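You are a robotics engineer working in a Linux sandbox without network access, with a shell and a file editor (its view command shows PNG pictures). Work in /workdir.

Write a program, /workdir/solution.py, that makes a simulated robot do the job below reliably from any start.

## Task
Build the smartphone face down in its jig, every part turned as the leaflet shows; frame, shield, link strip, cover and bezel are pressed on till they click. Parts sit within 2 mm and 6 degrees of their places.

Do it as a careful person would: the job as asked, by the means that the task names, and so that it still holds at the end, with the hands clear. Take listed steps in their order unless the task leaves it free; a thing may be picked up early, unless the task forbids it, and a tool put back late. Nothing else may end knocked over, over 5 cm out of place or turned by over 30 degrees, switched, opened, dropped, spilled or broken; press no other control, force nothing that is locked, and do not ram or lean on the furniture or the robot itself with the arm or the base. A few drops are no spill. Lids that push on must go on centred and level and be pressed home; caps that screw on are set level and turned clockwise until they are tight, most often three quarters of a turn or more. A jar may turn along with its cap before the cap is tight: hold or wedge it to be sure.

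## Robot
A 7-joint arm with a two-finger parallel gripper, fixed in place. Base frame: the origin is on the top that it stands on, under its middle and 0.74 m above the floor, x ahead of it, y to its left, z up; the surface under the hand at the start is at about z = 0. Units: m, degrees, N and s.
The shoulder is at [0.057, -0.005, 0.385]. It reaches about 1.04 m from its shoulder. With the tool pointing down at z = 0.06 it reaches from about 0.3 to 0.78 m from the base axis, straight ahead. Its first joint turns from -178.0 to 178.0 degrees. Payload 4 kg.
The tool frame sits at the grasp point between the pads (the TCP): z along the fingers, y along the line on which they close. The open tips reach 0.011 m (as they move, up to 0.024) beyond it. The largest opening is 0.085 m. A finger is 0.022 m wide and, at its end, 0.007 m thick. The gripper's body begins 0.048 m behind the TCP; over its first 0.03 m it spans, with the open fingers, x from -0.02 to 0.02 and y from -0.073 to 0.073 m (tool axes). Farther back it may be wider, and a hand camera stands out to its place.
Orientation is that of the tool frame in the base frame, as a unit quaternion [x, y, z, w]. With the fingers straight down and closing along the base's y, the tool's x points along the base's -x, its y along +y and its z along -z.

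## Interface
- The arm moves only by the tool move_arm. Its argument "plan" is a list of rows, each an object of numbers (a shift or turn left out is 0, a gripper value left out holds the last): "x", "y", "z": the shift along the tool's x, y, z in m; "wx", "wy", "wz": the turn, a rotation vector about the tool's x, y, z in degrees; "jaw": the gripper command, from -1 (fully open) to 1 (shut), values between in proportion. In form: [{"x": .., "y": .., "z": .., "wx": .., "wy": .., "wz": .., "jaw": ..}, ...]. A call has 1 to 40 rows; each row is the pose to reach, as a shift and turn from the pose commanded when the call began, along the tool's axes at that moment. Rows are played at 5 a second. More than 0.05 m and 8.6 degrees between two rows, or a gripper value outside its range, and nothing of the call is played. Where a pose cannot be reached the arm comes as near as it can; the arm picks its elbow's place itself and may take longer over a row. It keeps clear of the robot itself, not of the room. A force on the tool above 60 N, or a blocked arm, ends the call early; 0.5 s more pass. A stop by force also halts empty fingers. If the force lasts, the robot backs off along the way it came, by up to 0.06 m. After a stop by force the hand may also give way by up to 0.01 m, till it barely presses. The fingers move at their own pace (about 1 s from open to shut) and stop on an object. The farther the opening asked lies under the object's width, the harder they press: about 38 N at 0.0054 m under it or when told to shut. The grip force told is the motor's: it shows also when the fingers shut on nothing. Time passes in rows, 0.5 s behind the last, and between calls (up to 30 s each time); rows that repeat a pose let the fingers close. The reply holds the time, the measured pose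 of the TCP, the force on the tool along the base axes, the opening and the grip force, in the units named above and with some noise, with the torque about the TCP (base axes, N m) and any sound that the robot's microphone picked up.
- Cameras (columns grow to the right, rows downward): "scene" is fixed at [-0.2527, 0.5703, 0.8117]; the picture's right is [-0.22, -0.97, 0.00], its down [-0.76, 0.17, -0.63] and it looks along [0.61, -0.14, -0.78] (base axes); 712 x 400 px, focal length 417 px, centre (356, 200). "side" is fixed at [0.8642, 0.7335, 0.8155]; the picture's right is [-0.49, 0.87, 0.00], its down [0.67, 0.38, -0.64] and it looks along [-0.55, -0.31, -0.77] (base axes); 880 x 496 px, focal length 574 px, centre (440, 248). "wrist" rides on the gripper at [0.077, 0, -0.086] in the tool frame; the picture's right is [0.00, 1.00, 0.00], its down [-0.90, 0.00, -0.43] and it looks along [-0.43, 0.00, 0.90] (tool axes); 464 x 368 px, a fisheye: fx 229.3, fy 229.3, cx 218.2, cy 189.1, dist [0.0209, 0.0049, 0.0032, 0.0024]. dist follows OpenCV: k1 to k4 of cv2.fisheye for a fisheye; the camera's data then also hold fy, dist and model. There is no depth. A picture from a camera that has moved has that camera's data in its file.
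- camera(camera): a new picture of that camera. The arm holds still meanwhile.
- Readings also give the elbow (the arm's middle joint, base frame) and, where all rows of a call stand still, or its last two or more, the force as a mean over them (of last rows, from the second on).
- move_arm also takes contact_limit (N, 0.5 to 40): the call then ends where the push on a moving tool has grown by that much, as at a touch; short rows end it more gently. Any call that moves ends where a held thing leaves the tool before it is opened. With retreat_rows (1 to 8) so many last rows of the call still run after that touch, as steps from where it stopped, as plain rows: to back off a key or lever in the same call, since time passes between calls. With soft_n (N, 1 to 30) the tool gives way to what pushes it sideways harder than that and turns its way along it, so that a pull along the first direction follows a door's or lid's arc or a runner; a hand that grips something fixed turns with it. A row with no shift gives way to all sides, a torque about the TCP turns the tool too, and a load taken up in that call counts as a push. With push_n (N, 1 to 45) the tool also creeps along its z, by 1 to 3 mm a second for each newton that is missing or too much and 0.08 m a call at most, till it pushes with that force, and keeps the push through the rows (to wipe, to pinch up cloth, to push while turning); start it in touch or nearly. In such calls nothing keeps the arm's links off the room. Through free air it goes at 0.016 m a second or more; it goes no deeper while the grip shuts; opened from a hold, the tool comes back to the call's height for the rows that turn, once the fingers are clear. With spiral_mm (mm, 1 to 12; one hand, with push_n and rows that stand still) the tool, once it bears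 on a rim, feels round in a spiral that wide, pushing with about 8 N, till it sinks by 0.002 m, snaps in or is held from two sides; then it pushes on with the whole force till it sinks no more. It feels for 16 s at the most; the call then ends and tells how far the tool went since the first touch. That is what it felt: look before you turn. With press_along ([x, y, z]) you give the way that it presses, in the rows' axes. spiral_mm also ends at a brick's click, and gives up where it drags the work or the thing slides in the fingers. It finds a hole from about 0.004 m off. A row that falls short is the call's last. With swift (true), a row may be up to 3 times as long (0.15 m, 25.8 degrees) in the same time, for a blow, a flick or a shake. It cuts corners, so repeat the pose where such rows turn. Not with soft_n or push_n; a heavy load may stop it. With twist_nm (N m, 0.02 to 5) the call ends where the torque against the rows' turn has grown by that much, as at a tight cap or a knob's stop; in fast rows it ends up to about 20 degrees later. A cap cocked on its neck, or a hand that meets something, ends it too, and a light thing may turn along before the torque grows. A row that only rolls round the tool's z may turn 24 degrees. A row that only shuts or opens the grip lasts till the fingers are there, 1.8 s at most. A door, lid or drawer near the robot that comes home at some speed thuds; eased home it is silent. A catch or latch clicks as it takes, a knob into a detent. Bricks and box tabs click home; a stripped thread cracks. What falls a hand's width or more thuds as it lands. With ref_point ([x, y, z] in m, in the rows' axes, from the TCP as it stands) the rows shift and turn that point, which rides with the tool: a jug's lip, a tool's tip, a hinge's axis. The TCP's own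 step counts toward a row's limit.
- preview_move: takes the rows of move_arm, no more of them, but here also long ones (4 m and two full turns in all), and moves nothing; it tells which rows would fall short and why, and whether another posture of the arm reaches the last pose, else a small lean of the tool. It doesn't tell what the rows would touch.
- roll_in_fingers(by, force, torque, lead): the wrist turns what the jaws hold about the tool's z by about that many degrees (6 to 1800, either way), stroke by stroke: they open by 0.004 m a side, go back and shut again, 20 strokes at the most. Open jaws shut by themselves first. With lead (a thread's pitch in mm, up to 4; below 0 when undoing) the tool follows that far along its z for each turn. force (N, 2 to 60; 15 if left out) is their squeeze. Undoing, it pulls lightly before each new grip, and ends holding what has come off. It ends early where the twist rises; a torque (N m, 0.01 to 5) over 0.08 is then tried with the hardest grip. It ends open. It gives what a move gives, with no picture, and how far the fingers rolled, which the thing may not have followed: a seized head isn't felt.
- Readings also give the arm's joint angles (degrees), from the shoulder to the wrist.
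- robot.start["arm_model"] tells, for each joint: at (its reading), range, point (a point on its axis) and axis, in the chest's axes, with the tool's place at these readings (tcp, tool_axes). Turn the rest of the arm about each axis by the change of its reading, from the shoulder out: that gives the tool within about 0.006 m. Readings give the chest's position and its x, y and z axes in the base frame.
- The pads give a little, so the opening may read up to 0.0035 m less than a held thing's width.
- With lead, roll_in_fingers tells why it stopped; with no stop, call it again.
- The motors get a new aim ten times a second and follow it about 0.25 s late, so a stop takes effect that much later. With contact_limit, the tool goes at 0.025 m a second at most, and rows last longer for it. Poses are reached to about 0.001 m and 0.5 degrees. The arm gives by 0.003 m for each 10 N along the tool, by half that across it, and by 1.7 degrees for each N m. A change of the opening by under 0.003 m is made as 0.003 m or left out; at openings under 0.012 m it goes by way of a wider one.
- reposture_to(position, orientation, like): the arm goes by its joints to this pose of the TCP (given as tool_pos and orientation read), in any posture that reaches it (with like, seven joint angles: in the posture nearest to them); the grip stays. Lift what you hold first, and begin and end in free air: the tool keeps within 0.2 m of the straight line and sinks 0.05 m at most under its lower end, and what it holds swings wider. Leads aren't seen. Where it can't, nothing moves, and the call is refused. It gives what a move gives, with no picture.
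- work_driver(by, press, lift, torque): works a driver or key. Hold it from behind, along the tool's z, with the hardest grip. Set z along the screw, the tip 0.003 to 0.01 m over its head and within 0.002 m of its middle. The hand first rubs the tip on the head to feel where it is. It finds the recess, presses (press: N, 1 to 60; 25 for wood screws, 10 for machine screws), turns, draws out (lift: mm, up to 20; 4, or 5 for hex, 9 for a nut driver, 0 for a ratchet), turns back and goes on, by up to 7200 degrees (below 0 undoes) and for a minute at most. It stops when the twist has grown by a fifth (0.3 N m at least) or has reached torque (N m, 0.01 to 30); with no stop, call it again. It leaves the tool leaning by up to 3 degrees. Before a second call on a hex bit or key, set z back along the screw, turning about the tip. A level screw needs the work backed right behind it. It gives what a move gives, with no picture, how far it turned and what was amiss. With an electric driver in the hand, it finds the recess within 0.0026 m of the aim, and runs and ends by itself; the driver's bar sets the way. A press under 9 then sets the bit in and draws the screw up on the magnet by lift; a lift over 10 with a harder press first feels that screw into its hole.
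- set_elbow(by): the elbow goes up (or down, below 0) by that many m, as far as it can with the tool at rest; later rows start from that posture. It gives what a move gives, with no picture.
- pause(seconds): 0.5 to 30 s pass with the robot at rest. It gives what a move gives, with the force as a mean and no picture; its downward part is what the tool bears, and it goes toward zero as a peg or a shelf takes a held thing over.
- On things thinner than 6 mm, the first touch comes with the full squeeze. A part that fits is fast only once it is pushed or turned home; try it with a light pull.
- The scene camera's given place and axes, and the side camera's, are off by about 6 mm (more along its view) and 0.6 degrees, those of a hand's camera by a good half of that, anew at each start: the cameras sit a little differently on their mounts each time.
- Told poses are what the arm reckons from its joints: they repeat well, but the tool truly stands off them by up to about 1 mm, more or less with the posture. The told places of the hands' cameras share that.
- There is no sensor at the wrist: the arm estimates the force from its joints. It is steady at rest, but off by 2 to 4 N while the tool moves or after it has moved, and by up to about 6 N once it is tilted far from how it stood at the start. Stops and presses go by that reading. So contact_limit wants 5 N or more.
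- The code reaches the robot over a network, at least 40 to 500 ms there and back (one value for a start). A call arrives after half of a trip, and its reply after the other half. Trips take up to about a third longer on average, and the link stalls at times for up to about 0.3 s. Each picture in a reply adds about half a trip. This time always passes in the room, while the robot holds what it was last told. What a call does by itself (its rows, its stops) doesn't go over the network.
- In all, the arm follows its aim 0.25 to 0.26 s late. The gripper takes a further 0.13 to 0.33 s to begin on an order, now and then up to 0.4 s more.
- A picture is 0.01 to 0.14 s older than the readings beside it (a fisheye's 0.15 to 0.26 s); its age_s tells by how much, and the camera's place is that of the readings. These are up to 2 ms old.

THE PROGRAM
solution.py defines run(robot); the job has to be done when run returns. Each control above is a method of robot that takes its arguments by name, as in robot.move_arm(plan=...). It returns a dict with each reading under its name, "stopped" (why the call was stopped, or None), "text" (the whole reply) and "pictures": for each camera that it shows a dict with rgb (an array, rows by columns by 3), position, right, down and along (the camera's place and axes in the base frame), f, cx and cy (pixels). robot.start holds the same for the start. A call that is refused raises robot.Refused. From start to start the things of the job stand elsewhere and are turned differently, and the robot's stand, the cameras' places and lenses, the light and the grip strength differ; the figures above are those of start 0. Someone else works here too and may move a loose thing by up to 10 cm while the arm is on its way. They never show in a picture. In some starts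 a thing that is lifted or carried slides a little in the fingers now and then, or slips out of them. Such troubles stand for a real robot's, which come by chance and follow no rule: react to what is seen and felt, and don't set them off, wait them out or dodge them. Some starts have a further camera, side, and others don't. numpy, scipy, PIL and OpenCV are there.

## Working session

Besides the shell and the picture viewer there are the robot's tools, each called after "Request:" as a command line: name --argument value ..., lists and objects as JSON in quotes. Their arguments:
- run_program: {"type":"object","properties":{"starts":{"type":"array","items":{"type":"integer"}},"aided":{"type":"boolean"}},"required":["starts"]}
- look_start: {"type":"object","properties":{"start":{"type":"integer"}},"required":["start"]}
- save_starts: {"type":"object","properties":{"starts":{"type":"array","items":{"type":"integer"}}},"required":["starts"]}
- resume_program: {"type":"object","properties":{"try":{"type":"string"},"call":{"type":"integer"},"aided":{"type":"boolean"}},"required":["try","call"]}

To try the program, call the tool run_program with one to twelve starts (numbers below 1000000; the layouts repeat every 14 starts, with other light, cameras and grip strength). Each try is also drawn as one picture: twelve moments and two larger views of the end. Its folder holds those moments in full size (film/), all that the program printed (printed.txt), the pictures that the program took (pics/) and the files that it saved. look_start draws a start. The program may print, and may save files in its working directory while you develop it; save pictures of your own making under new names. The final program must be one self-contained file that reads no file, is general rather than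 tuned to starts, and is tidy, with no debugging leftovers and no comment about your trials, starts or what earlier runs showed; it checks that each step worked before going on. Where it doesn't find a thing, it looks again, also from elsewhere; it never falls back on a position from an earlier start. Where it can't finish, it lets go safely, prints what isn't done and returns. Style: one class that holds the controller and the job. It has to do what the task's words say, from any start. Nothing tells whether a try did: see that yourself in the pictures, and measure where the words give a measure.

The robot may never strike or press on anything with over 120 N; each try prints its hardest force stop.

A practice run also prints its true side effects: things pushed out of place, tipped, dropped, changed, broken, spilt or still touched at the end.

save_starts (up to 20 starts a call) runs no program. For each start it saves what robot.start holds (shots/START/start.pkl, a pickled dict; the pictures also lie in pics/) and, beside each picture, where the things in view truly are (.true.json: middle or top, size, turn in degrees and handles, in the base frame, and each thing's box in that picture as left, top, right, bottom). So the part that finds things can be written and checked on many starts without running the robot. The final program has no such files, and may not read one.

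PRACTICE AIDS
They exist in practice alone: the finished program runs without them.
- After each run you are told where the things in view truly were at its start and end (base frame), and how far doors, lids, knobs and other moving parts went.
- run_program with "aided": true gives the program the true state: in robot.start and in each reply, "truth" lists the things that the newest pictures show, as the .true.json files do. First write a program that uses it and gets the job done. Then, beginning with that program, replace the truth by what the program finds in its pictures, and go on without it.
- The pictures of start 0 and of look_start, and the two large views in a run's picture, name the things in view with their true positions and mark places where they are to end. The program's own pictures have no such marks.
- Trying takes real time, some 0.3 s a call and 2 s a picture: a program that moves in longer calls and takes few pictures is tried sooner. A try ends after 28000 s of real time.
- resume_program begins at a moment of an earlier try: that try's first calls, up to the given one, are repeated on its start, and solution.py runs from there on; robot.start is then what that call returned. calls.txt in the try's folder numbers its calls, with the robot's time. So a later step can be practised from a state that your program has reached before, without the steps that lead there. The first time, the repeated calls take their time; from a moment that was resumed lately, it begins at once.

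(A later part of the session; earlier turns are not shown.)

View /workdir/tmp/m0.png

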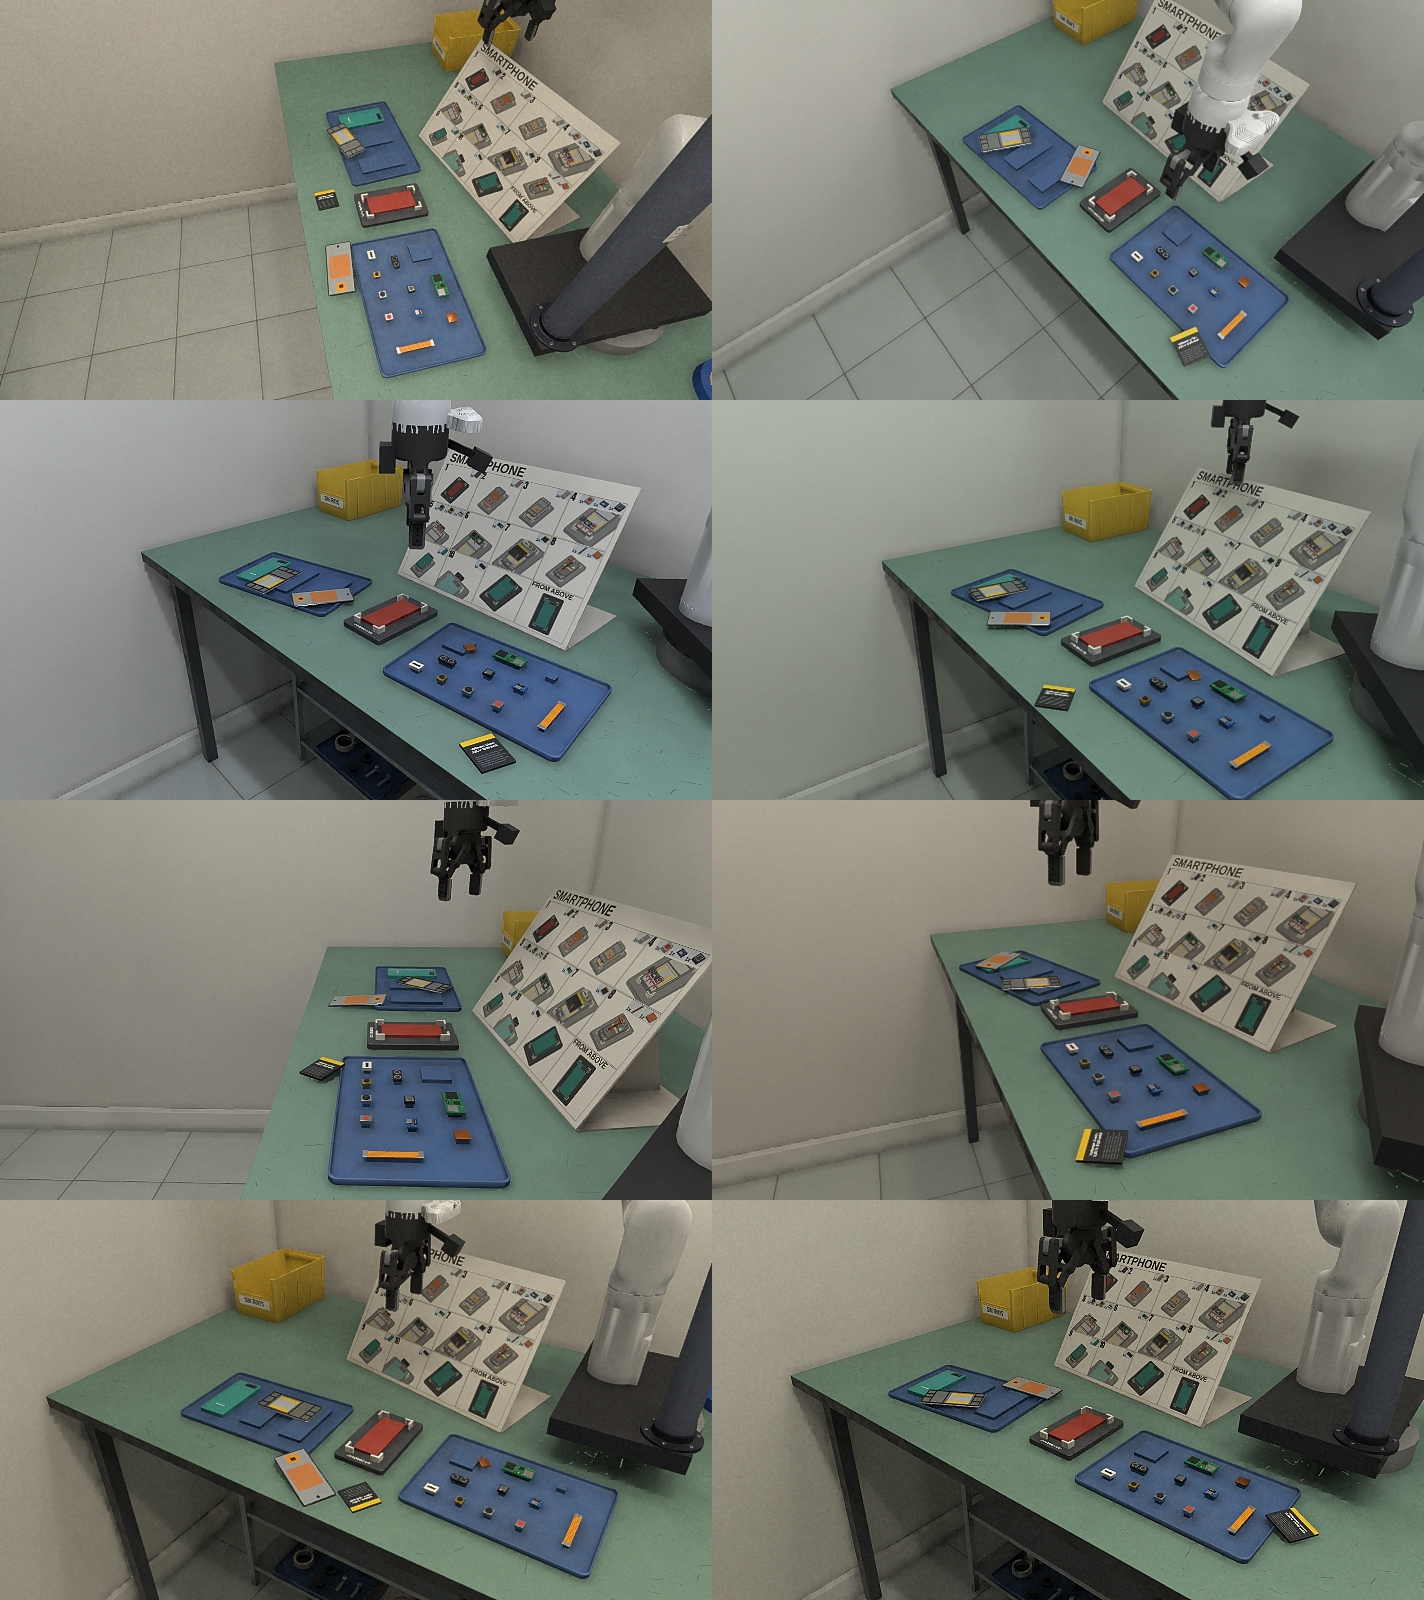

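View /workdir/tmp/m1.png

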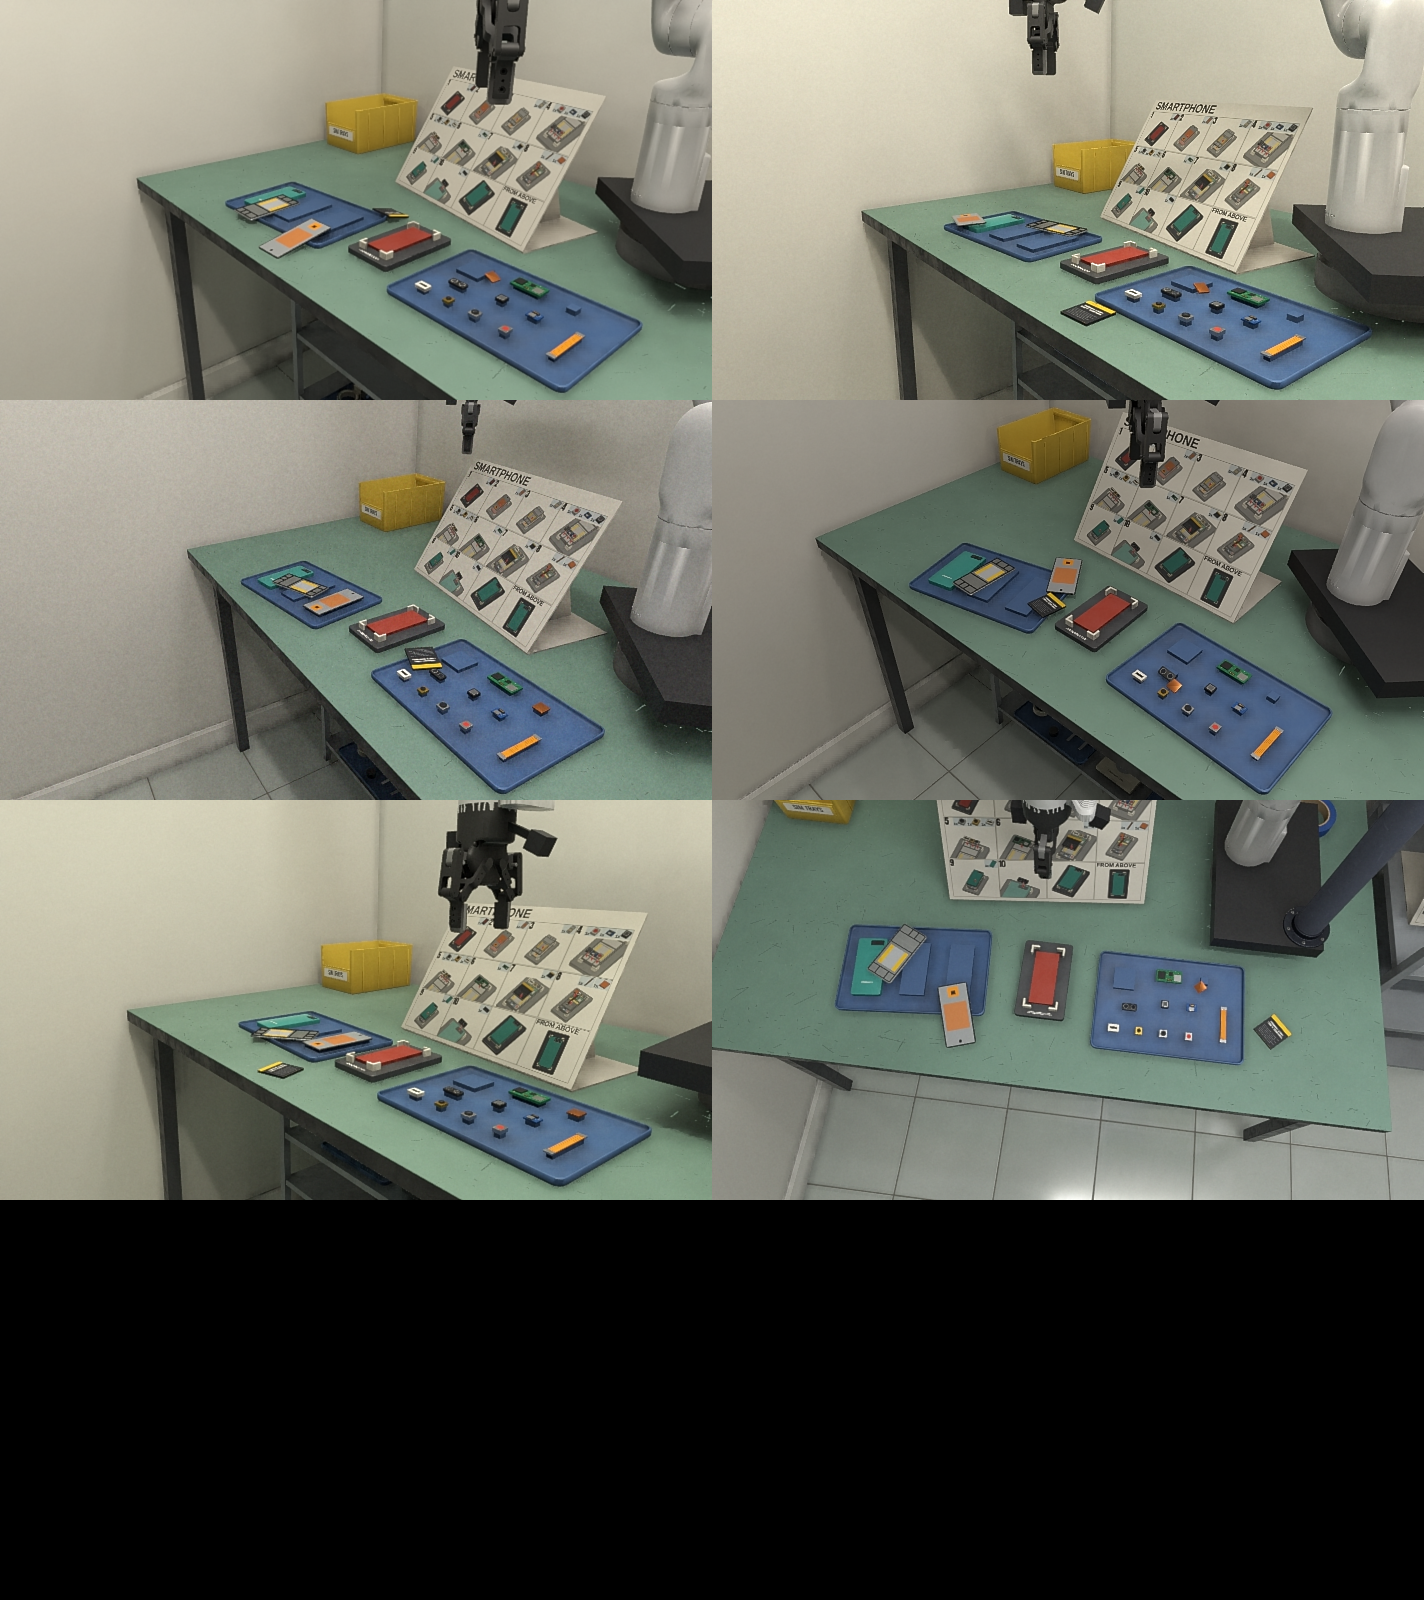

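```bash
cd /workdir; cat > lib0.py <<'EOF'
import numpy as np, cv2, pickle
from scipy.spatial.transform import Rotation as Rot, Slerp
class Arm:
    def __init__(s, robot):
        s.r=robot; s.last=robot.start
        s.p=np.array(robot.start['tool_pos']); s.R=Rot.from_quat(robot.start['orientation']).as_matrix()
        s.n=0
    def rows(s,p,R,step=0.045,ang=8):
        d=s.R.T@(np.array(p)-s.p); w=Rot.from_matrix(s.R.T@R).as_rotvec(degrees=True)
        n=int(max(1,np.ceil(np.linalg.norm(d)/step),np.ceil(np.linalg.norm(w)/ang)))
        return [dict(zip(('x','y','z','wx','wy','wz'),map(float,np.r_[d,w]*(i+1)/n))) for i in range(n)]
    def go(s,p,R=None,jaw=None,step=0.045,hold=1,**kw):
        R=s.R if R is None else R
        rows=s.rows(p,R,step)
        rows+= [dict(rows[-1]) for _ in range(hold)]
        if jaw is not None: rows[0]['jaw']=jaw
        o=s.r.move_arm(plan=rows,**kw); s.last=o
        if o['stopped']:
            print('STOP',o['text'])
            s.p=np.array(o['tool_pos']); s.R=Rot.from_quat(o['orientation']).as_matrix()
        else:
            s.p=np.array(p,float); s.R=R
        return o
    def pic(s,name,cam='wrist'):
        o=s.r.camera(camera=cam)
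        pickle.dump(o,open(f'{name}.pkl','wb'))
        return o
def down(yaw):
    c,s=np.cos(np.radians(yaw)),np.sin(np.radians(yaw))
    return np.array([[-c,-s,0],[-s,c,0],[0,0,-1.]])
CAMP=np.array([0.077,0,-0.086]); CAMR=np.array([[0,1,0],[-0.9017,0,-0.4323],[-0.4323,0,0.9017]]).T
def tool_for_cam(pos,along,right):
    along=np.array(along,float);along/=np.linalg.norm(along);right=np.array(right,float);right-=along*(right@along);right/=np.linalg.norm(right)
    C=np.c_[right,np.cross(along,right),along]
    R=C@CAMR.T; u,_,v=np.linalg.svd(R); R=u@v
    return np.array(pos)-R@CAMP,R
EOF
cat > body.py <<'EOF'
def run(robot):
    a=Arm(robot)
    T={t['name']:t for t in robot.start['truth']} if isinstance(robot.start['truth'],list) else robot.start['truth']
    print(T.keys())
    # start 0 leaflet
    c=np.array([0.384,0.065,0]); yaw=np.radians(-166)
    ex=np.array([np.cos(yaw),np.sin(yaw),0]); ey=np.array([-np.sin(yaw),np.cos(yaw),0]); ez=np.array([0,0,1.])
    up=ey*np.sin(np.radians(28))+ez*np.cos(np.radians(28)); n=np.cross(ex,up)
    foot=c-ey*0.0965
    print(n,up)
    a.go([0.42,0.3,0.36],down(0)); print(a.last['text'])
    a.go([0.42,0.3,0.33],down(-76)); print(a.last['text'])
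    k=0
    for v in (0.22,0.14,0.06):
        for u in ((-0.15,-0.05,0.05,0.15) if k%8==0 else (0.15,0.05,-0.05,-0.15)):
            tgt=foot+ex*u+up*v
            al=-n*np.cos(np.radians(15))-up*np.sin(np.radians(15))
            p,R=tool_for_cam(tgt-al*0.135,al,ex)
            print(k,p,(p+R[:,2]*0.012-foot)@n)
            o=a.go(p,R); print(o['tool_pos'],o['joint angles'],o['stopped'])
            a.pic(f'leaf{k}')
            k+=1
    print(a.last['text'])
EOF
cat lib0.py body.py > solution.py; python3 - <<'EOF'
from lib0 import *
c=np.array([0.384,0.065,0]); yaw=np.radians(-166)
ex=np.array([np.cos(yaw),np.sin(yaw),0]); ey=np.array([-np.sin(yaw),np.cos(yaw),0]); ez=np.array([0,0,1.])
up=ey*np.sin(np.radians(28))+ez*np.cos(np.radians(28)); n=np.cross(ex,up)
foot=c-ey*0.0965
d=pickle.load(open('shots/0/start.pkl','rb'))
for cam in ('scene','side'):
  P=d['pictures'][cam]
  for u,v in ((-.21,0),(.21,0),(-.21,.297),(.21,.297)):
    x=foot+ex*u+up*v-P['position']
    print(cam,P['cx']+P['f']*(x@P['right'])/(x@P['along']),P['cy']+P['f']*(x@P['down'])/(x@P['along']))
for v in (0.22,0.14,0.06):
    tgt=foot+up*v
    al=-n*np.cos(np.radians(15))-up*np.sin(np.radians(15))
    p,R=tool_for_cam(tgt-al*0.135,al,ex)
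    print(p,(p+R[:,2]*0.012-foot)@n,R[:,2],R[:,0])
EOF
```

```text
scene 415.5894333689437 139.10121867487135
scene 514.1978009309883 252.34243227481267
scene 476.1677645143894 41.59537322166011
scene 613.6740734057252 149.3197150838381
side 255.75581424966248 318.94515875524223
side 347.7462914726385 156.84810981454353
side 114.97943897173559 191.44051718487754
side 257.6972986672627 33.10435577248441
[0.37604425 0.09690879 0.18713903] 0.019893628954528644 [ 0.23086974 -0.92596796 -0.29880176] [ 0.07228669 -0.28992607  0.9543152 ]
[0.36695821 0.13335089 0.11650322] 0.01989362895452865 [ 0.23086974 -0.92596796 -0.29880176] [ 0.07228669 -0.28992607  0.9543152 ]
[0.35787217 0.16979299 0.04586741] 0.019893628954528637 [ 0.23086974 -0.92596796 -0.29880176] [ 0.07228669 -0.28992607  0.9543152 ]
```

Request:
look_start --start 13

```text
t: 0.0
tool_pos: [0.4434, 0.1696, 0.2601]
orientation: [0.0, 1.0, 0.0, 0.001]
force: [0.0, 0.0, 0.0]
moment: [0.0, 0.0, 0.0]
width: 0.0851
gripper_force: 0.2
joint angles: [0.2, 28.8, -33.6, 103.5, 19.4, 53.4, 137.7]
elbow: [0.26, -0.0058, 0.7551]
chest position: [0.0001, 0.0, 0.3848]
chest axes: [[1.0, 0.0, 0.0], [0.0, 1.0, 0.0], [0.0, 0.0, 1.0]]
pictures: runs/002_start13/pics/000_scene.png, runs/002_start13/pics/000_wrist.png, runs/002_start13/pics/000_side.png
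```

```bash
cd /workdir; sed -i 's/tool_for_cam(tgt-al\*0.135,al,ex)/tool_for_cam(tgt-al*0.145,al,-ex)/; s/for v in (0.22,0.14,0.06)/for v in (0.24,0.16,0.08)/' body.py; cat lib0.py body.py > solution.py; python3 - <<'EOF'
from lib0 import *
c=np.array([0.384,0.065,0]); yaw=np.radians(-166)
ex=np.array([np.cos(yaw),np.sin(yaw),0]); ey=np.array([-np.sin(yaw),np.cos(yaw),0]); ez=np.array([0,0,1.])
up=ey*np.sin(np.radians(28))+ez*np.cos(np.radians(28)); n=np.cross(ex,up)
foot=c-ey*0.0965
for v in (0.24,0.16,0.08):
    tgt=foot+up*v
    al=-n*np.cos(np.radians(15))-up*np.sin(np.radians(15))
    p,R=tool_for_cam(tgt-al*0.145,al,-ex)
    print(p,(p+R[:,2]*0.012-foot)@n,R[:,2],R[:,0])
EOF
```

```text
[0.38718964 0.05220707 0.25879608] 0.015542376459057304 [ 0.08821526 -0.35381208 -0.93114718] [-0.22526489  0.90348813 -0.36464355]
[0.3781036  0.08864917 0.18816027] 0.015542376459057311 [ 0.08821526 -0.35381208 -0.93114718] [-0.22526489  0.90348813 -0.36464355]
[0.36901756 0.12509127 0.11752447] 0.015542376459057318 [ 0.08821526 -0.35381208 -0.93114718] [-0.22526489  0.90348813 -0.36464355]
```

View /workdir/runs/002_start13/pics/000_scene.png

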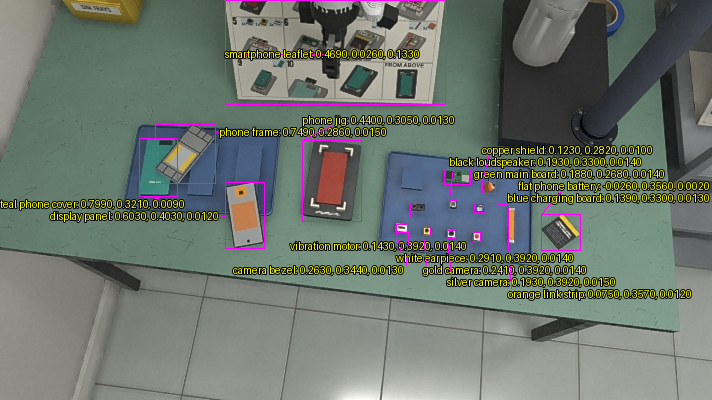

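Request:
run_program --starts '[0]' --aided true

```text
start 0: the program ran to its end; ended at 24 s after 26 calls; force stops 0; side effects: none; picture: runs/003_start0/film.png
truly, at the start (base frame, m): display panel middle [0.196, 0.511, 0.007], turned -97.0 degrees; black loudspeaker middle [0.11, 0.375, 0.014], turned 180.0 degrees; blue charging board middle [0.056, 0.375, 0.013], turned 180.0 degrees; vibration motor middle [0.06, 0.437, 0.014], turned 180.0 degrees; green main board middle [0.105, 0.313, 0.014], turned 180.0 degrees; white earpiece middle [0.208, 0.437, 0.014], turned 180.0 degrees; gold camera middle [0.158, 0.437, 0.014], turned 180.0 degrees; silver camera middle [0.11, 0.437, 0.015], turned 180.0 degrees; flat phone battery middle [0.395, 0.505, 0.002], turned -87.0 degrees; phone frame middle [0.586, 0.417, 0.014], turned 108.0 degrees; copper shield middle [0.032, 0.313, 0.012], turned 180.0 degrees; orange link strip middle [-0.008, 0.403, 0.012], turned 180.0 degrees; teal phone cover middle [0.668, 0.354, 0.009], turned -176.0 degrees; camera bezel middle [0.18, 0.389, 0.013], turned 180.0 degrees; smartphone leaflet middle [0.384, 0.065, 0.133], turned -166.0 degrees; blue parts tray middle [0.576, 0.348, 0.006], turned -176.0 degrees
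truly, at the end (base frame, m): display panel middle [0.196, 0.511, 0.007], turned -97.0 degrees; black loudspeaker middle [0.11, 0.375, 0.014], turned 180.0 degrees; blue charging board middle [0.056, 0.375, 0.013], turned 180.0 degrees; vibration motor middle [0.06, 0.437, 0.014], turned 180.0 degrees; green main board middle [0.105, 0.313, 0.014], turned 180.0 degrees; white earpiece middle [0.208, 0.437, 0.014], turned 180.0 degrees; gold camera middle [0.158, 0.437, 0.014], turned 180.0 degrees; silver camera middle [0.11, 0.437, 0.015], turned 180.0 degrees; flat phone battery middle [0.395, 0.505, 0.002], turned -87.0 degrees; phone frame middle [0.586, 0.417, 0.014], turned 108.0 degrees; copper shield middle [0.032, 0.313, 0.012], turned 180.0 degrees; orange link strip middle [-0.008, 0.403, 0.012], turned 180.0 degrees; teal phone cover middle [0.668, 0.354, 0.009], turned -176.0 degrees; camera bezel middle [0.18, 0.389, 0.013], turned 180.0 degrees; smartphone leaflet middle [0.384, 0.065, 0.133], turned -166.0 degrees; phone jig middle [0.34, 0.355, 0.013], turned 180.0 degrees
chest axes: [[1.0, 0.0001, 0.0], [-0.0001, 1.0, 0.0], [0.0, 0.0, 1.0]]
t: 4.6
tool_pos: [0.4201, 0.2997, 0.3302]
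orientation: [0.616, 0.788, 0.0, -0.001]
force: [0.8, 2.0, -0.6]
moment: [-0.38, 0.22, -0.15]
width: 0.0853
gripper_force: 0.1
joint angles: [15.7, 30.4, -37.7, 87.1, 19.2, 69.1, 47.5]
elbow: [0.264, 0.05, 0.75]
joints allow a turn about the tool's z of: [290.0, -170.0]
chest position: [0.0001, 0.0001, 0.3846]
chest axes: [[1.0, 0.0, 0.0], [0.0, 1.0, 0.0], [0.0, 0.0, 1.0]]
0 [0.53273399 0.08849536 0.25879608] 0.015542376459057318
[0.5327, 0.0882, 0.2585] [7.5, 36.8, -25.8, 91.9, 39.3, 66.4, 54.4] None
1 [0.43570442 0.06430317 0.25879608] 0.015542376459057318
[0.4354, 0.0639, 0.2589] [6.2, 26.2, -27.2, 111.1, 38.2, 58.6, 48.2] None
2 [0.33867485 0.04011098 0.25879608] 0.015542376459057332
[0.3383, 0.0399, 0.2586] [6.0, 15.8, -29.4, 127.7, 35.6, 52.4, 43.5] None
3 [0.24164528 0.01591879 0.25879608] 0.015542376459057332
[0.2415, 0.0159, 0.2587] [6.9, 3.9, -33.0, 141.8, 28.9, 48.3, 42.1] None
4 [0.23255924 0.05236089 0.18816027] 0.015542376459057325
[0.2329, 0.0526, 0.1885] [6.8, 31.1, -54.7, 144.7, 54.7, 50.5, -5.4] None
5 [0.32958881 0.07655308 0.18816027] 0.015542376459057339
[0.3296, 0.0761, 0.1887] [0.1, 36.7, -51.4, 129.8, 56.8, 57.9, 10.0] None
6 [0.42661839 0.10074527 0.18816027] 0.015542376459057325
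[0.4265, 0.1007, 0.1878] [-0.2, 43.1, -47.8, 112.8, 57.0, 64.4, 22.8] None
7 [0.52364796 0.12493746 0.18816027] 0.015542376459057325
[0.5233, 0.1251, 0.1879] [1.7, 50.7, -45.7, 93.5, 57.3, 71.7, 34.5] None
8 [0.51456192 0.16137956 0.11752447] 0.01554237645905729
[0.5144, 0.1623, 0.1174] [8.0, 58.6, -42.6, 93.0, 62.1, 67.9, 26.1] None
9 [0.41753235 0.13718737 0.11752447] 0.015542376459057311
[0.4174, 0.1373, 0.1182] [8.2, 52.7, -43.4, 112.3, 64.3, 60.9, 11.1] None
10 [0.32050278 0.11299518 0.11752447] 0.015542376459057325
[0.3201, 0.1123, 0.1177] [12.6, 48.7, -43.9, 129.4, 67.7, 54.4, -6.8] None
11 [0.2234732  0.08880299 0.11752447] 0.015542376459057311
[0.2234, 0.0883, 0.1181] [23.4, 47.9, -45.0, 144.2, 72.5, 48.4, -31.2] None
t: 24.1
tool_pos: [0.2234, 0.0883, 0.1181]
orientation: [0.606, 0.774, -0.114, 0.146]
force: [0.6, -1.9, -1.2]
moment: [0.11, 0.18, -0.24]
width: 0.0853
gripper_force: 0.1
joint angles: [23.4, 47.9, -45.0, 144.2, 72.5, 48.4, -31.2]
elbow: [0.3459, 0.1159, 0.67]
joints allow a turn about the tool's z of: [170.0, -220.0]
chest position: [0.0001, 0.0001, 0.3846]
chest axes: [[1.0, 0.0, 0.0], [0.0, 1.0, 0.0], [0.0, 0.0, 1.0]]
```

```bash
cd /workdir; ls runs/003_start0 runs/003_start0/pics; cat runs/003_start0/calls.txt | head; cat > viz.py <<'EOF'
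import numpy as np, cv2, pickle
def proj(P,X):
    X=np.asarray(X,float)-P['position']
    x,y,z=X@P['right'],X@P['down'],X@P['along']
    if P.get('model')=='fisheye':
        r=np.hypot(x,y)+1e-12; t=np.arctan2(r,z); k=P['dist']; t2=t*t
        td=t*(1+t2*(k[0]+t2*(k[1]+t2*(k[2]+t2*k[3]))))
        return np.stack([P['cx']+P['f']*td*x/r,P['cy']+P['fy']*td*y/r],-1)
    return np.stack([P['cx']+P['f']*x/z,P['cy']+P['f']*y/z],-1)
def plane(P,o,ex,ey,w,h,res):
    u=(np.arange(int(w/res))+.5)*res-w/2; v=h/2-(np.arange(int(h/res))+.5)*res
    X=np.asarray(o)+u[None,:,None]*np.asarray(ex)+v[:,None,None]*np.asarray(ey)
    m=proj(P,X).astype(np.float32)
    return cv2.remap(P['rgb'],m[...,0],m[...,1],cv2.INTER_CUBIC)
def save(n,im): cv2.imwrite(n,np.ascontiguousarray(im[...,::-1]))
def grid(ims,c):
    h=max(i.shape[0] for i in ims);w=max(i.shape[1] for i in ims)
    ims=[np.pad(i,((0,h-i.shape[0]),(0,w-i.shape[1]),(0,0))) for i in ims]
    while len(ims)%c: ims.append(ims[0]*0)
    return np.vstack([np.hstack(ims[i:i+c]) for i in range(0,len(ims),c)])
EOF
python3 - <<'EOF'
from viz import *
c=np.array([0.384,0.065,0]); yaw=np.radians(-166)
ex=np.array([np.cos(yaw),np.sin(yaw),0]); ey=np.array([-np.sin(yaw),np.cos(yaw),0]); ez=np.array([0,0,1.])
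up=ey*np.sin(np.radians(28))+ez*np.cos(np.radians(28)); n=np.cross(ex,up)
foot=c-ey*0.0965
ims={}
k=0
for r,v in enumerate((0.24,0.16,0.08)):
    for u in ((-0.15,-0.05,0.05,0.15) if k%8==0 else (0.15,0.05,-0.05,-0.15)):
        o=pickle.load(open(f'runs/003_start0/leaf{k}.pkl','rb'))
        ims[(r,u)]=plane(o['pictures']['wrist'],foot+ex*u+up*(v-0.02),ex,up,0.13,0.12,0.0003)
        k+=1
save('tmp/a.png',grid([ims[k] for k in sorted(ims)],4))
EOF
```

```text
runs/003_start0:
calls.txt
film
film.png
leaf0.pkl
leaf1.pkl
leaf10.pkl
leaf11.pkl
leaf2.pkl
leaf3.pkl
leaf4.pkl
leaf5.pkl
leaf6.pkl
leaf7.pkl
leaf8.pkl
leaf9.pkl
pics
printed.txt
solution.py

runs/003_start0/pics:
000_scene.json
000_scene.png
000_side.json
000_side.png
000_wrist.json
000_wrist.png
005_wrist.json
005_wrist.png
007_wrist.json
007_wrist.png
009_wrist.json
009_wrist.png
011_wrist.json
011_wrist.png
014_wrist.json
014_wrist.png
016_wrist.json
016_wrist.png
018_wrist.json
018_wrist.png
020_wrist.json
020_wrist.png
023_wrist.json
023_wrist.png
025_wrist.json
025_wrist.png
027_wrist.json
027_wrist.png
029_wrist.json
029_wrist.png
1 1.8 s move_arm
2 4.6 s move_arm
3 6.6 s move_arm
4 6.7 s camera
5 8.2 s move_arm
6 8.2 s camera
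7 9.7 s move_arm
8 9.8 s camera
9 11.3 s move_arm
10 11.4 s camera
```

View /workdir/tmp/a.png

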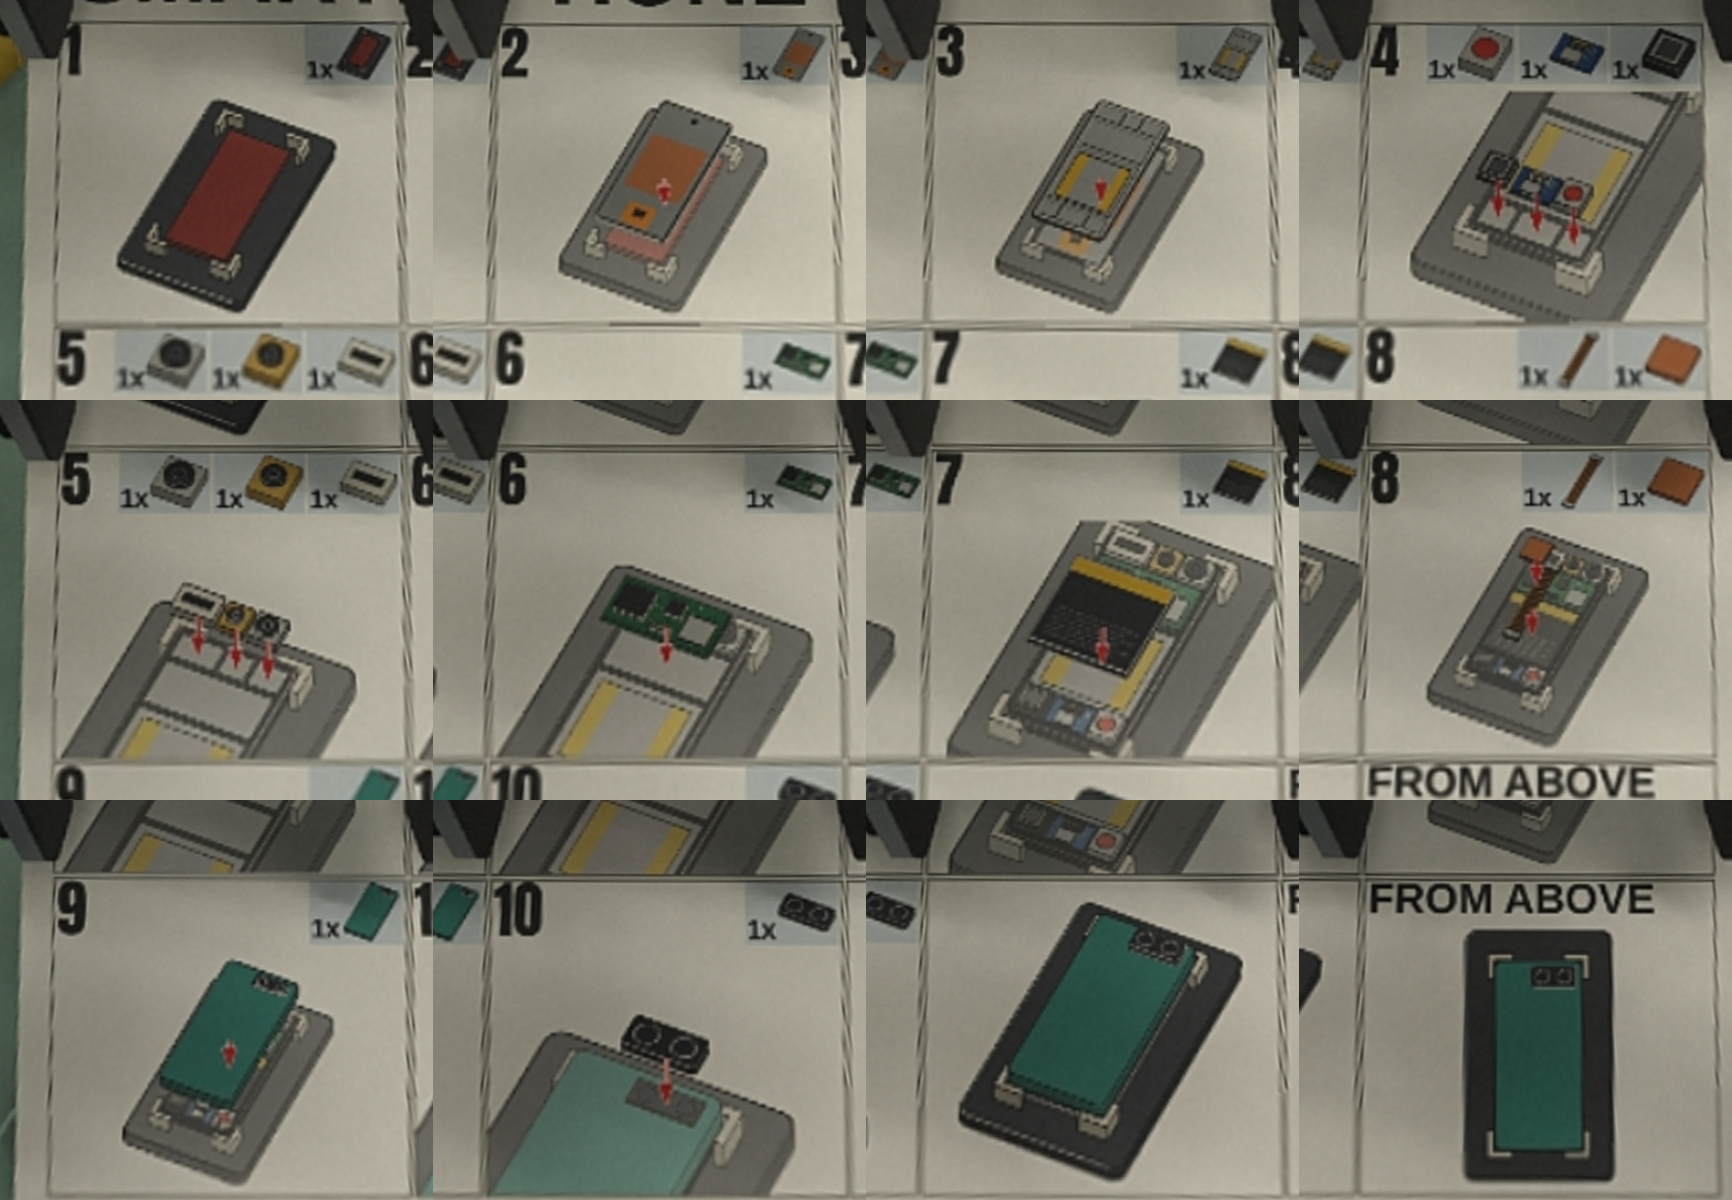

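Request:
save_starts --starts '[14,15,16,17,18,19,20,21,22,23,24,25,26,27,28,29,30,31,32,33]'

```text
shots/14: start.pkl, pics/000_scene.true.json, pics/000_wrist.true.json, pics/000_side.true.json
shots/15: start.pkl, pics/000_scene.true.json, pics/000_wrist.true.json, pics/000_side.true.json
shots/16: start.pkl, pics/000_scene.true.json, pics/000_wrist.true.json, pics/000_side.true.json
shots/17: start.pkl, pics/000_scene.true.json, pics/000_wrist.true.json, pics/000_side.true.json
shots/18: start.pkl, pics/000_scene.true.json, pics/000_wrist.true.json, pics/000_side.true.json
shots/19: start.pkl, pics/000_scene.true.json, pics/000_wrist.true.json, pics/000_side.true.json
shots/20: start.pkl, pics/000_scene.true.json, pics/000_wrist.true.json, pics/000_side.true.json
shots/21: start.pkl, pics/000_scene.true.json, pics/000_wrist.true.json, pics/000_side.true.json
shots/22: start.pkl, pics/000_scene.true.json, pics/000_wrist.true.json, pics/000_side.true.json
shots/23: start.pkl, pics/000_scene.true.json, pics/000_wrist.true.json, pics/000_side.true.json
shots/24: start.pkl, pics/000_scene.true.json, pics/000_wrist.true.json, pics/000_side.true.json
shots/25: start.pkl, pics/000_scene.true.json, pics/000_wrist.true.json, pics/000_side.true.json
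shots/26: start.pkl, pics/000_scene.true.json, pics/000_wrist.true.json, pics/000_side.true.json
shots/27: start.pkl, pics/000_scene.true.json, pics/000_wrist.true.json, pics/000_side.true.json
shots/28: start.pkl, pics/000_scene.true.json, pics/000_wrist.true.json, pics/000_side.true.json
shots/29: start.pkl, pics/000_scene.true.json, pics/000_wrist.true.json, pics/000_side.true.json
shots/30: start.pkl, pics/000_scene.true.json, pics/000_wrist.true.json, pics/000_side.true.json
shots/31: start.pkl, pics/000_scene.true.json, pics/000_wrist.true.json, pics/000_side.true.json
shots/32: start.pkl, pics/000_scene.true.json, pics/000_wrist.true.json, pics/000_side.true.json
shots/33: start.pkl, pics/000_scene.true.json, pics/000_wrist.true.json, pics/000_side.true.json
```

```bash
cd /workdir; cat > body.py <<'EOF'
def run(robot):
    a=Arm(robot)
    print(robot.start['truth'][:2])
    a.go([0.42,0.3,0.36],down(0))
    def view(name,tgt,yaw,h,tilt=0,off=0.045):
        R=down(yaw)@Rot.from_euler('y',-tilt,degrees=True).as_matrix()
        d=down(yaw)
        p=np.array(tgt)-d[:,0]*off+[0,0,h]
        up=a.p.copy(); up[2]=max(up[2],0.07)
        if np.linalg.norm(up-a.p)>1e-4: a.go(up,hold=0)
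        hi=p.copy(); hi[2]=max(hi[2],0.07)
        if hi[2]>p[2]: a.go(hi,R,hold=0)
        o=a.go(p,R,hold=3)
        a.pic(name)
    a.go([0.34,0.355,0.2],down(0))
    k=0
    for yaw in (0,-90,-180,-90,0,60):
        for h,off in ((0.12,0.0),(0.03,0.04)):
            view(f'jig{k}',[0.34,0.355,0.02],yaw,h,0,off); k+=1
    things={'battery':[0.395,0.505,0.005],'display':[0.196,0.511,0.015],'ear':[0.19,0.41,0.018],'silver':[0.11,0.42,0.018],'motor':[0.05,0.41,0.018],'board':[0.105,0.33,0.018],'shield':[0.04,0.33,0.018],'strip':[-0.008,0.403,0.015]}
    for n,t in things.items():
        for j,yaw in enumerate((60,150) if a.R[0,0]<0 else (150,60)):
            view(f'{n}{j}',t,yaw,0.025,0,0.06)
    a.go([0.2,0.42,0.12],down(60))
    for n,t in {'frame':[0.586,0.417,0.019],'cover':[0.668,0.354,0.019]}.items():
        for j,yaw in enumerate((60,-30,-120,-200) if n=='frame' else (-200,-120,-30)):
            view(f'{n}{j}',t,yaw,0.025,0,0.04 if n=='frame' else 0.02)
EOF
cat lib0.py body.py > solution.py; python3 - <<'EOF'
import pickle,json,numpy as np
def load(s):
    T={}
    for c in ['scene','wrist','side']:
        try:
            for t in json.load(open(f'shots/{s}/pics/000_{c}.true.json'))['things']: T[t['name']]=t
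        except FileNotFoundError: pass
    return T
for s in range(14,34):
    d=pickle.load(open(f'shots/{s}/start.pkl','rb'))
    A,B=load(s),load(s%14)
    print(s,list(d['pictures']),d['tool_pos'],d['arm_model']['point'][0],d['pictures']['wrist']['f'],d['pictures']['wrist']['cx'],np.round(d['pictures']['scene']['position'],2),[n for n in A if n in B and (A[n]['centre']!=B[n]['centre'] or A[n]['yaw']!=B[n]['yaw'])])
EOF
```

```text
14 ['scene', 'wrist', 'side'] [0.3638, 0.4367, 0.2496] [0.06, 0.0, -0.1283] 229.3 218.2 [-0.48  0.48  0.45] []
15 ['scene', 'wrist', 'side'] [0.2705, 0.3338, 0.2411] [0.06, 0.0, -0.1283] 229.3 218.2 [-0.35  0.7   0.31] []
16 ['scene', 'wrist', 'side'] [0.5372, -0.0871, 0.2752] [0.06, 0.0, -0.1283] 229.3 218.2 [0.45 0.7  0.52] []
17 ['scene', 'wrist', 'side'] [0.4992, -0.2149, 0.3361] [0.06, 0.0, -0.1283] 229.3 218.2 [0.55 0.63 0.65] ['display panel', 'teal phone cover', 'camera bezel']
18 ['scene', 'wrist', 'side'] [0.4262, -0.2971, 0.2708] [0.06, 0.0, -0.1283] 229.3 218.2 [0.31 0.64 0.52] ['camera bezel']
19 ['scene', 'wrist', 'side'] [0.403, 0.1372, 0.3012] [0.06, 0.0, -0.1283] 229.3 218.2 [0.44 0.79 0.32] []
20 ['scene', 'wrist', 'side'] [0.228, 0.4932, 0.2663] [0.06, 0.0, -0.1283] 229.3 218.2 [-0.2   0.96  0.42] []
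21 ['scene', 'wrist', 'side'] [0.4091, 0.167, 0.3156] [0.06, 0.0, -0.1283] 229.3 218.2 [-0.39  0.81  0.4 ] []
22 ['scene', 'wrist', 'side'] [0.5613, -0.029, 0.2807] [0.06, 0.0, -0.1283] 229.3 218.2 [0.72 0.78 0.64] ['black loudspeaker', 'blue parts tray']
23 ['scene', 'wrist', 'side'] [0.5258, 0.0241, 0.2582] [0.06, 0.0, -0.1283] 229.3 218.2 [0.26 0.77 0.46] ['teal phone cover', 'blue parts tray']
24 ['scene', 'wrist', 'side'] [0.4056, 0.1021, 0.2531] [0.06, 0.0, -0.1283] 229.3 218.2 [0.41 0.81 0.36] []
25 ['scene', 'wrist', 'side'] [0.5277, -0.0167, 0.3127] [0.06, 0.0, -0.1283] 229.3 218.2 [0.13 0.74 0.31] ['black loudspeaker', 'phone frame', 'blue parts tray']
26 ['scene', 'wrist', 'side'] [0.4759, -0.0941, 0.3505] [0.06, 0.0, -0.1283] 229.3 218.2 [-0.2   0.83  0.31] []
27 ['scene', 'wrist', 'side'] [0.5074, 0.0694, 0.3134] [0.06, 0.0, -0.1283] 229.3 218.2 [-0.51  0.56  0.34] []
28 ['scene', 'wrist', 'side'] [0.0128, 0.4594, 0.3429] [0.06, 0.0, -0.1283] 229.3 218.2 [-0.42  0.77  0.42] ['blue parts tray']
29 ['scene', 'wrist', 'side'] [0.5517, -0.0739, 0.3182] [0.06, 0.0, -0.1283] 229.3 218.2 [-0.25  0.86  0.4 ] []
30 ['scene', 'wrist', 'side'] [0.537, -0.0894, 0.3339] [0.06, 0.0, -0.1283] 229.3 218.2 [0.56 0.73 0.51] ['silver camera', 'phone frame', 'teal phone cover']
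31 ['scene', 'wrist', 'side'] [0.5083, -0.1662, 0.3085] [0.06, 0.0, -0.1283] 229.3 218.2 [0.7  0.72 0.42] []
32 ['scene', 'wrist', 'side'] [0.3897, 0.1826, 0.311] [0.06, 0.0, -0.1283] 229.3 218.2 [0.22 0.63 0.43] []
33 ['scene', 'wrist', 'side'] [0.5318, -0.1126, 0.3151] [0.06, 0.0, -0.1283] 229.3 218.2 [0.22 0.68 0.44] ['display panel', 'vibration motor', 'flat phone battery', 'copper shield']
```

Request:
run_program --starts '[0]' --aided true

```text
start 0: the program ran to its end; ended at 150 s after 129 calls; force stops 0; side effects: none; picture: runs/005_start0/film.png
truly, at the start (base frame, m): display panel middle [0.196, 0.511, 0.007], turned -97.0 degrees; black loudspeaker middle [0.11, 0.375, 0.014], turned 180.0 degrees; blue charging board middle [0.056, 0.375, 0.013], turned 180.0 degrees; vibration motor middle [0.06, 0.437, 0.014], turned 180.0 degrees; green main board middle [0.105, 0.313, 0.014], turned 180.0 degrees; white earpiece middle [0.208, 0.437, 0.014], turned 180.0 degrees; gold camera middle [0.158, 0.437, 0.014], turned 180.0 degrees; silver camera middle [0.11, 0.437, 0.015], turned 180.0 degrees; flat phone battery middle [0.395, 0.505, 0.002], turned -87.0 degrees; phone frame middle [0.586, 0.417, 0.014], turned 108.0 degrees; copper shield middle [0.032, 0.313, 0.012], turned 180.0 degrees; orange link strip middle [-0.008, 0.403, 0.012], turned 180.0 degrees; teal phone cover middle [0.668, 0.354, 0.009], turned -176.0 degrees; camera bezel middle [0.18, 0.389, 0.013], turned 180.0 degrees; smartphone leaflet middle [0.384, 0.065, 0.133], turned -166.0 degrees; blue parts tray middle [0.576, 0.348, 0.006], turned -176.0 degrees
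truly, at the end (base frame, m): display panel middle [0.196, 0.511, 0.007], turned -97.0 degrees; black loudspeaker middle [0.11, 0.375, 0.014], turned 180.0 degrees; blue charging board middle [0.056, 0.375, 0.013], turned 180.0 degrees; vibration motor middle [0.06, 0.437, 0.014], turned 180.0 degrees; green main board middle [0.105, 0.313, 0.014], turned 180.0 degrees; white earpiece middle [0.208, 0.437, 0.014], turned 180.0 degrees; gold camera middle [0.158, 0.437, 0.014], turned 180.0 degrees; silver camera middle [0.11, 0.437, 0.015], turned 180.0 degrees; flat phone battery middle [0.395, 0.505, 0.002], turned -87.0 degrees; phone frame middle [0.586, 0.417, 0.014], turned 108.0 degrees; copper shield middle [0.032, 0.313, 0.012], turned 180.0 degrees; orange link strip middle [-0.008, 0.403, 0.012], turned 180.0 degrees; teal phone cover middle [0.668, 0.354, 0.009], turned -176.0 degrees; camera bezel middle [0.18, 0.389, 0.013], turned 180.0 degrees; blue parts tray middle [0.576, 0.348, 0.006], turned -176.0 degrees; phone jig middle [0.34, 0.355, 0.013], turned 180.0 degrees
[{'name': 'display panel', 'centre': [0.196, 0.511, 0.007], 'size': [0.06, 0.126, 0.003], 'yaw': -97.0, 'tilt': 10, 'foot_top_z': [0.0, 0.015]}, {'name': 'black loudspeaker', 'centre': [0.11, 0.375, 0.014], 'size': [0.015, 0.015, 0.006], 'yaw': 180.0, 'tilt': 0, 'foot_top_z': [0.011, 0.017]}]
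STOP t: 122.4
tool_pos: [0.5148, 0.1064, 0.071]
orientation: [0.154, 0.988, -0.001, 0.001]
force: [0.1, -0.5, -1.7]
moment: [-0.08, -0.02, -0.06]
width: 0.0853
gripper_force: 0.0
joint angles: [-26.2, 92.1, -89.3, 101.0, 92.3, 89.7, 87.5]
elbow: [0.4321, -0.1969, 0.3758]
joints allow a turn about the tool's z of: [260.0, -80.0]
the forearm leant on something, up to 64 N
chest position: [0.0001, 0.0001, 0.3846]
chest axes: [[1.0, -0.0001, 0.0], [0.0001, 1.0, -0.0001], [0.0, 0.0001, 1.0]]
hardest press of base, trunk or arm so far: 62 N
stops so far: 1
stopped in row 4: the arm was blocked (forearm on something outside); the commanded pose is now the measured one
```

```bash
cd /workdir; python3 - <<'EOF'
import pickle,glob,os,json,numpy as np
from scipy.spatial.transform import Rotation as Rot
fs=[(pickle.load(open(f,'rb')),f) for f in glob.glob('runs/005_start0/*.pkl')]
for o,f in sorted(fs,key=lambda a:a[0]['t']):
    R=Rot.from_quat(o['orientation']).as_matrix()
    print(os.path.basename(f),o['t'],o['tool_pos'],round(np.degrees(np.arctan2(-R[1,0],-R[0,0])),1),o['joint angles'],o['elbow'])
def load(s):
    T={}
    for c in ['scene','wrist','side']:
        for t in json.load(open(f'shots/{s}/pics/000_{c}.true.json'))['things']: T[t['name']]=t
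    return T
for s in (17,22,25,30,33):
    A,B=load(s),load(s%14)
    for n in A:
        if n in B and (A[n]['centre']!=B[n]['centre'] or A[n]['yaw']!=B[n]['yaw']): print(s,n,A[n]['centre'],B[n]['centre'],A[n]['yaw'],B[n]['yaw'])
EOF
```

```text
Traceback (most recent call last):
  File "<stdin>", line 4, in <module>
  File "<stdin>", line 4, in <lambda>
KeyError: 't'
```

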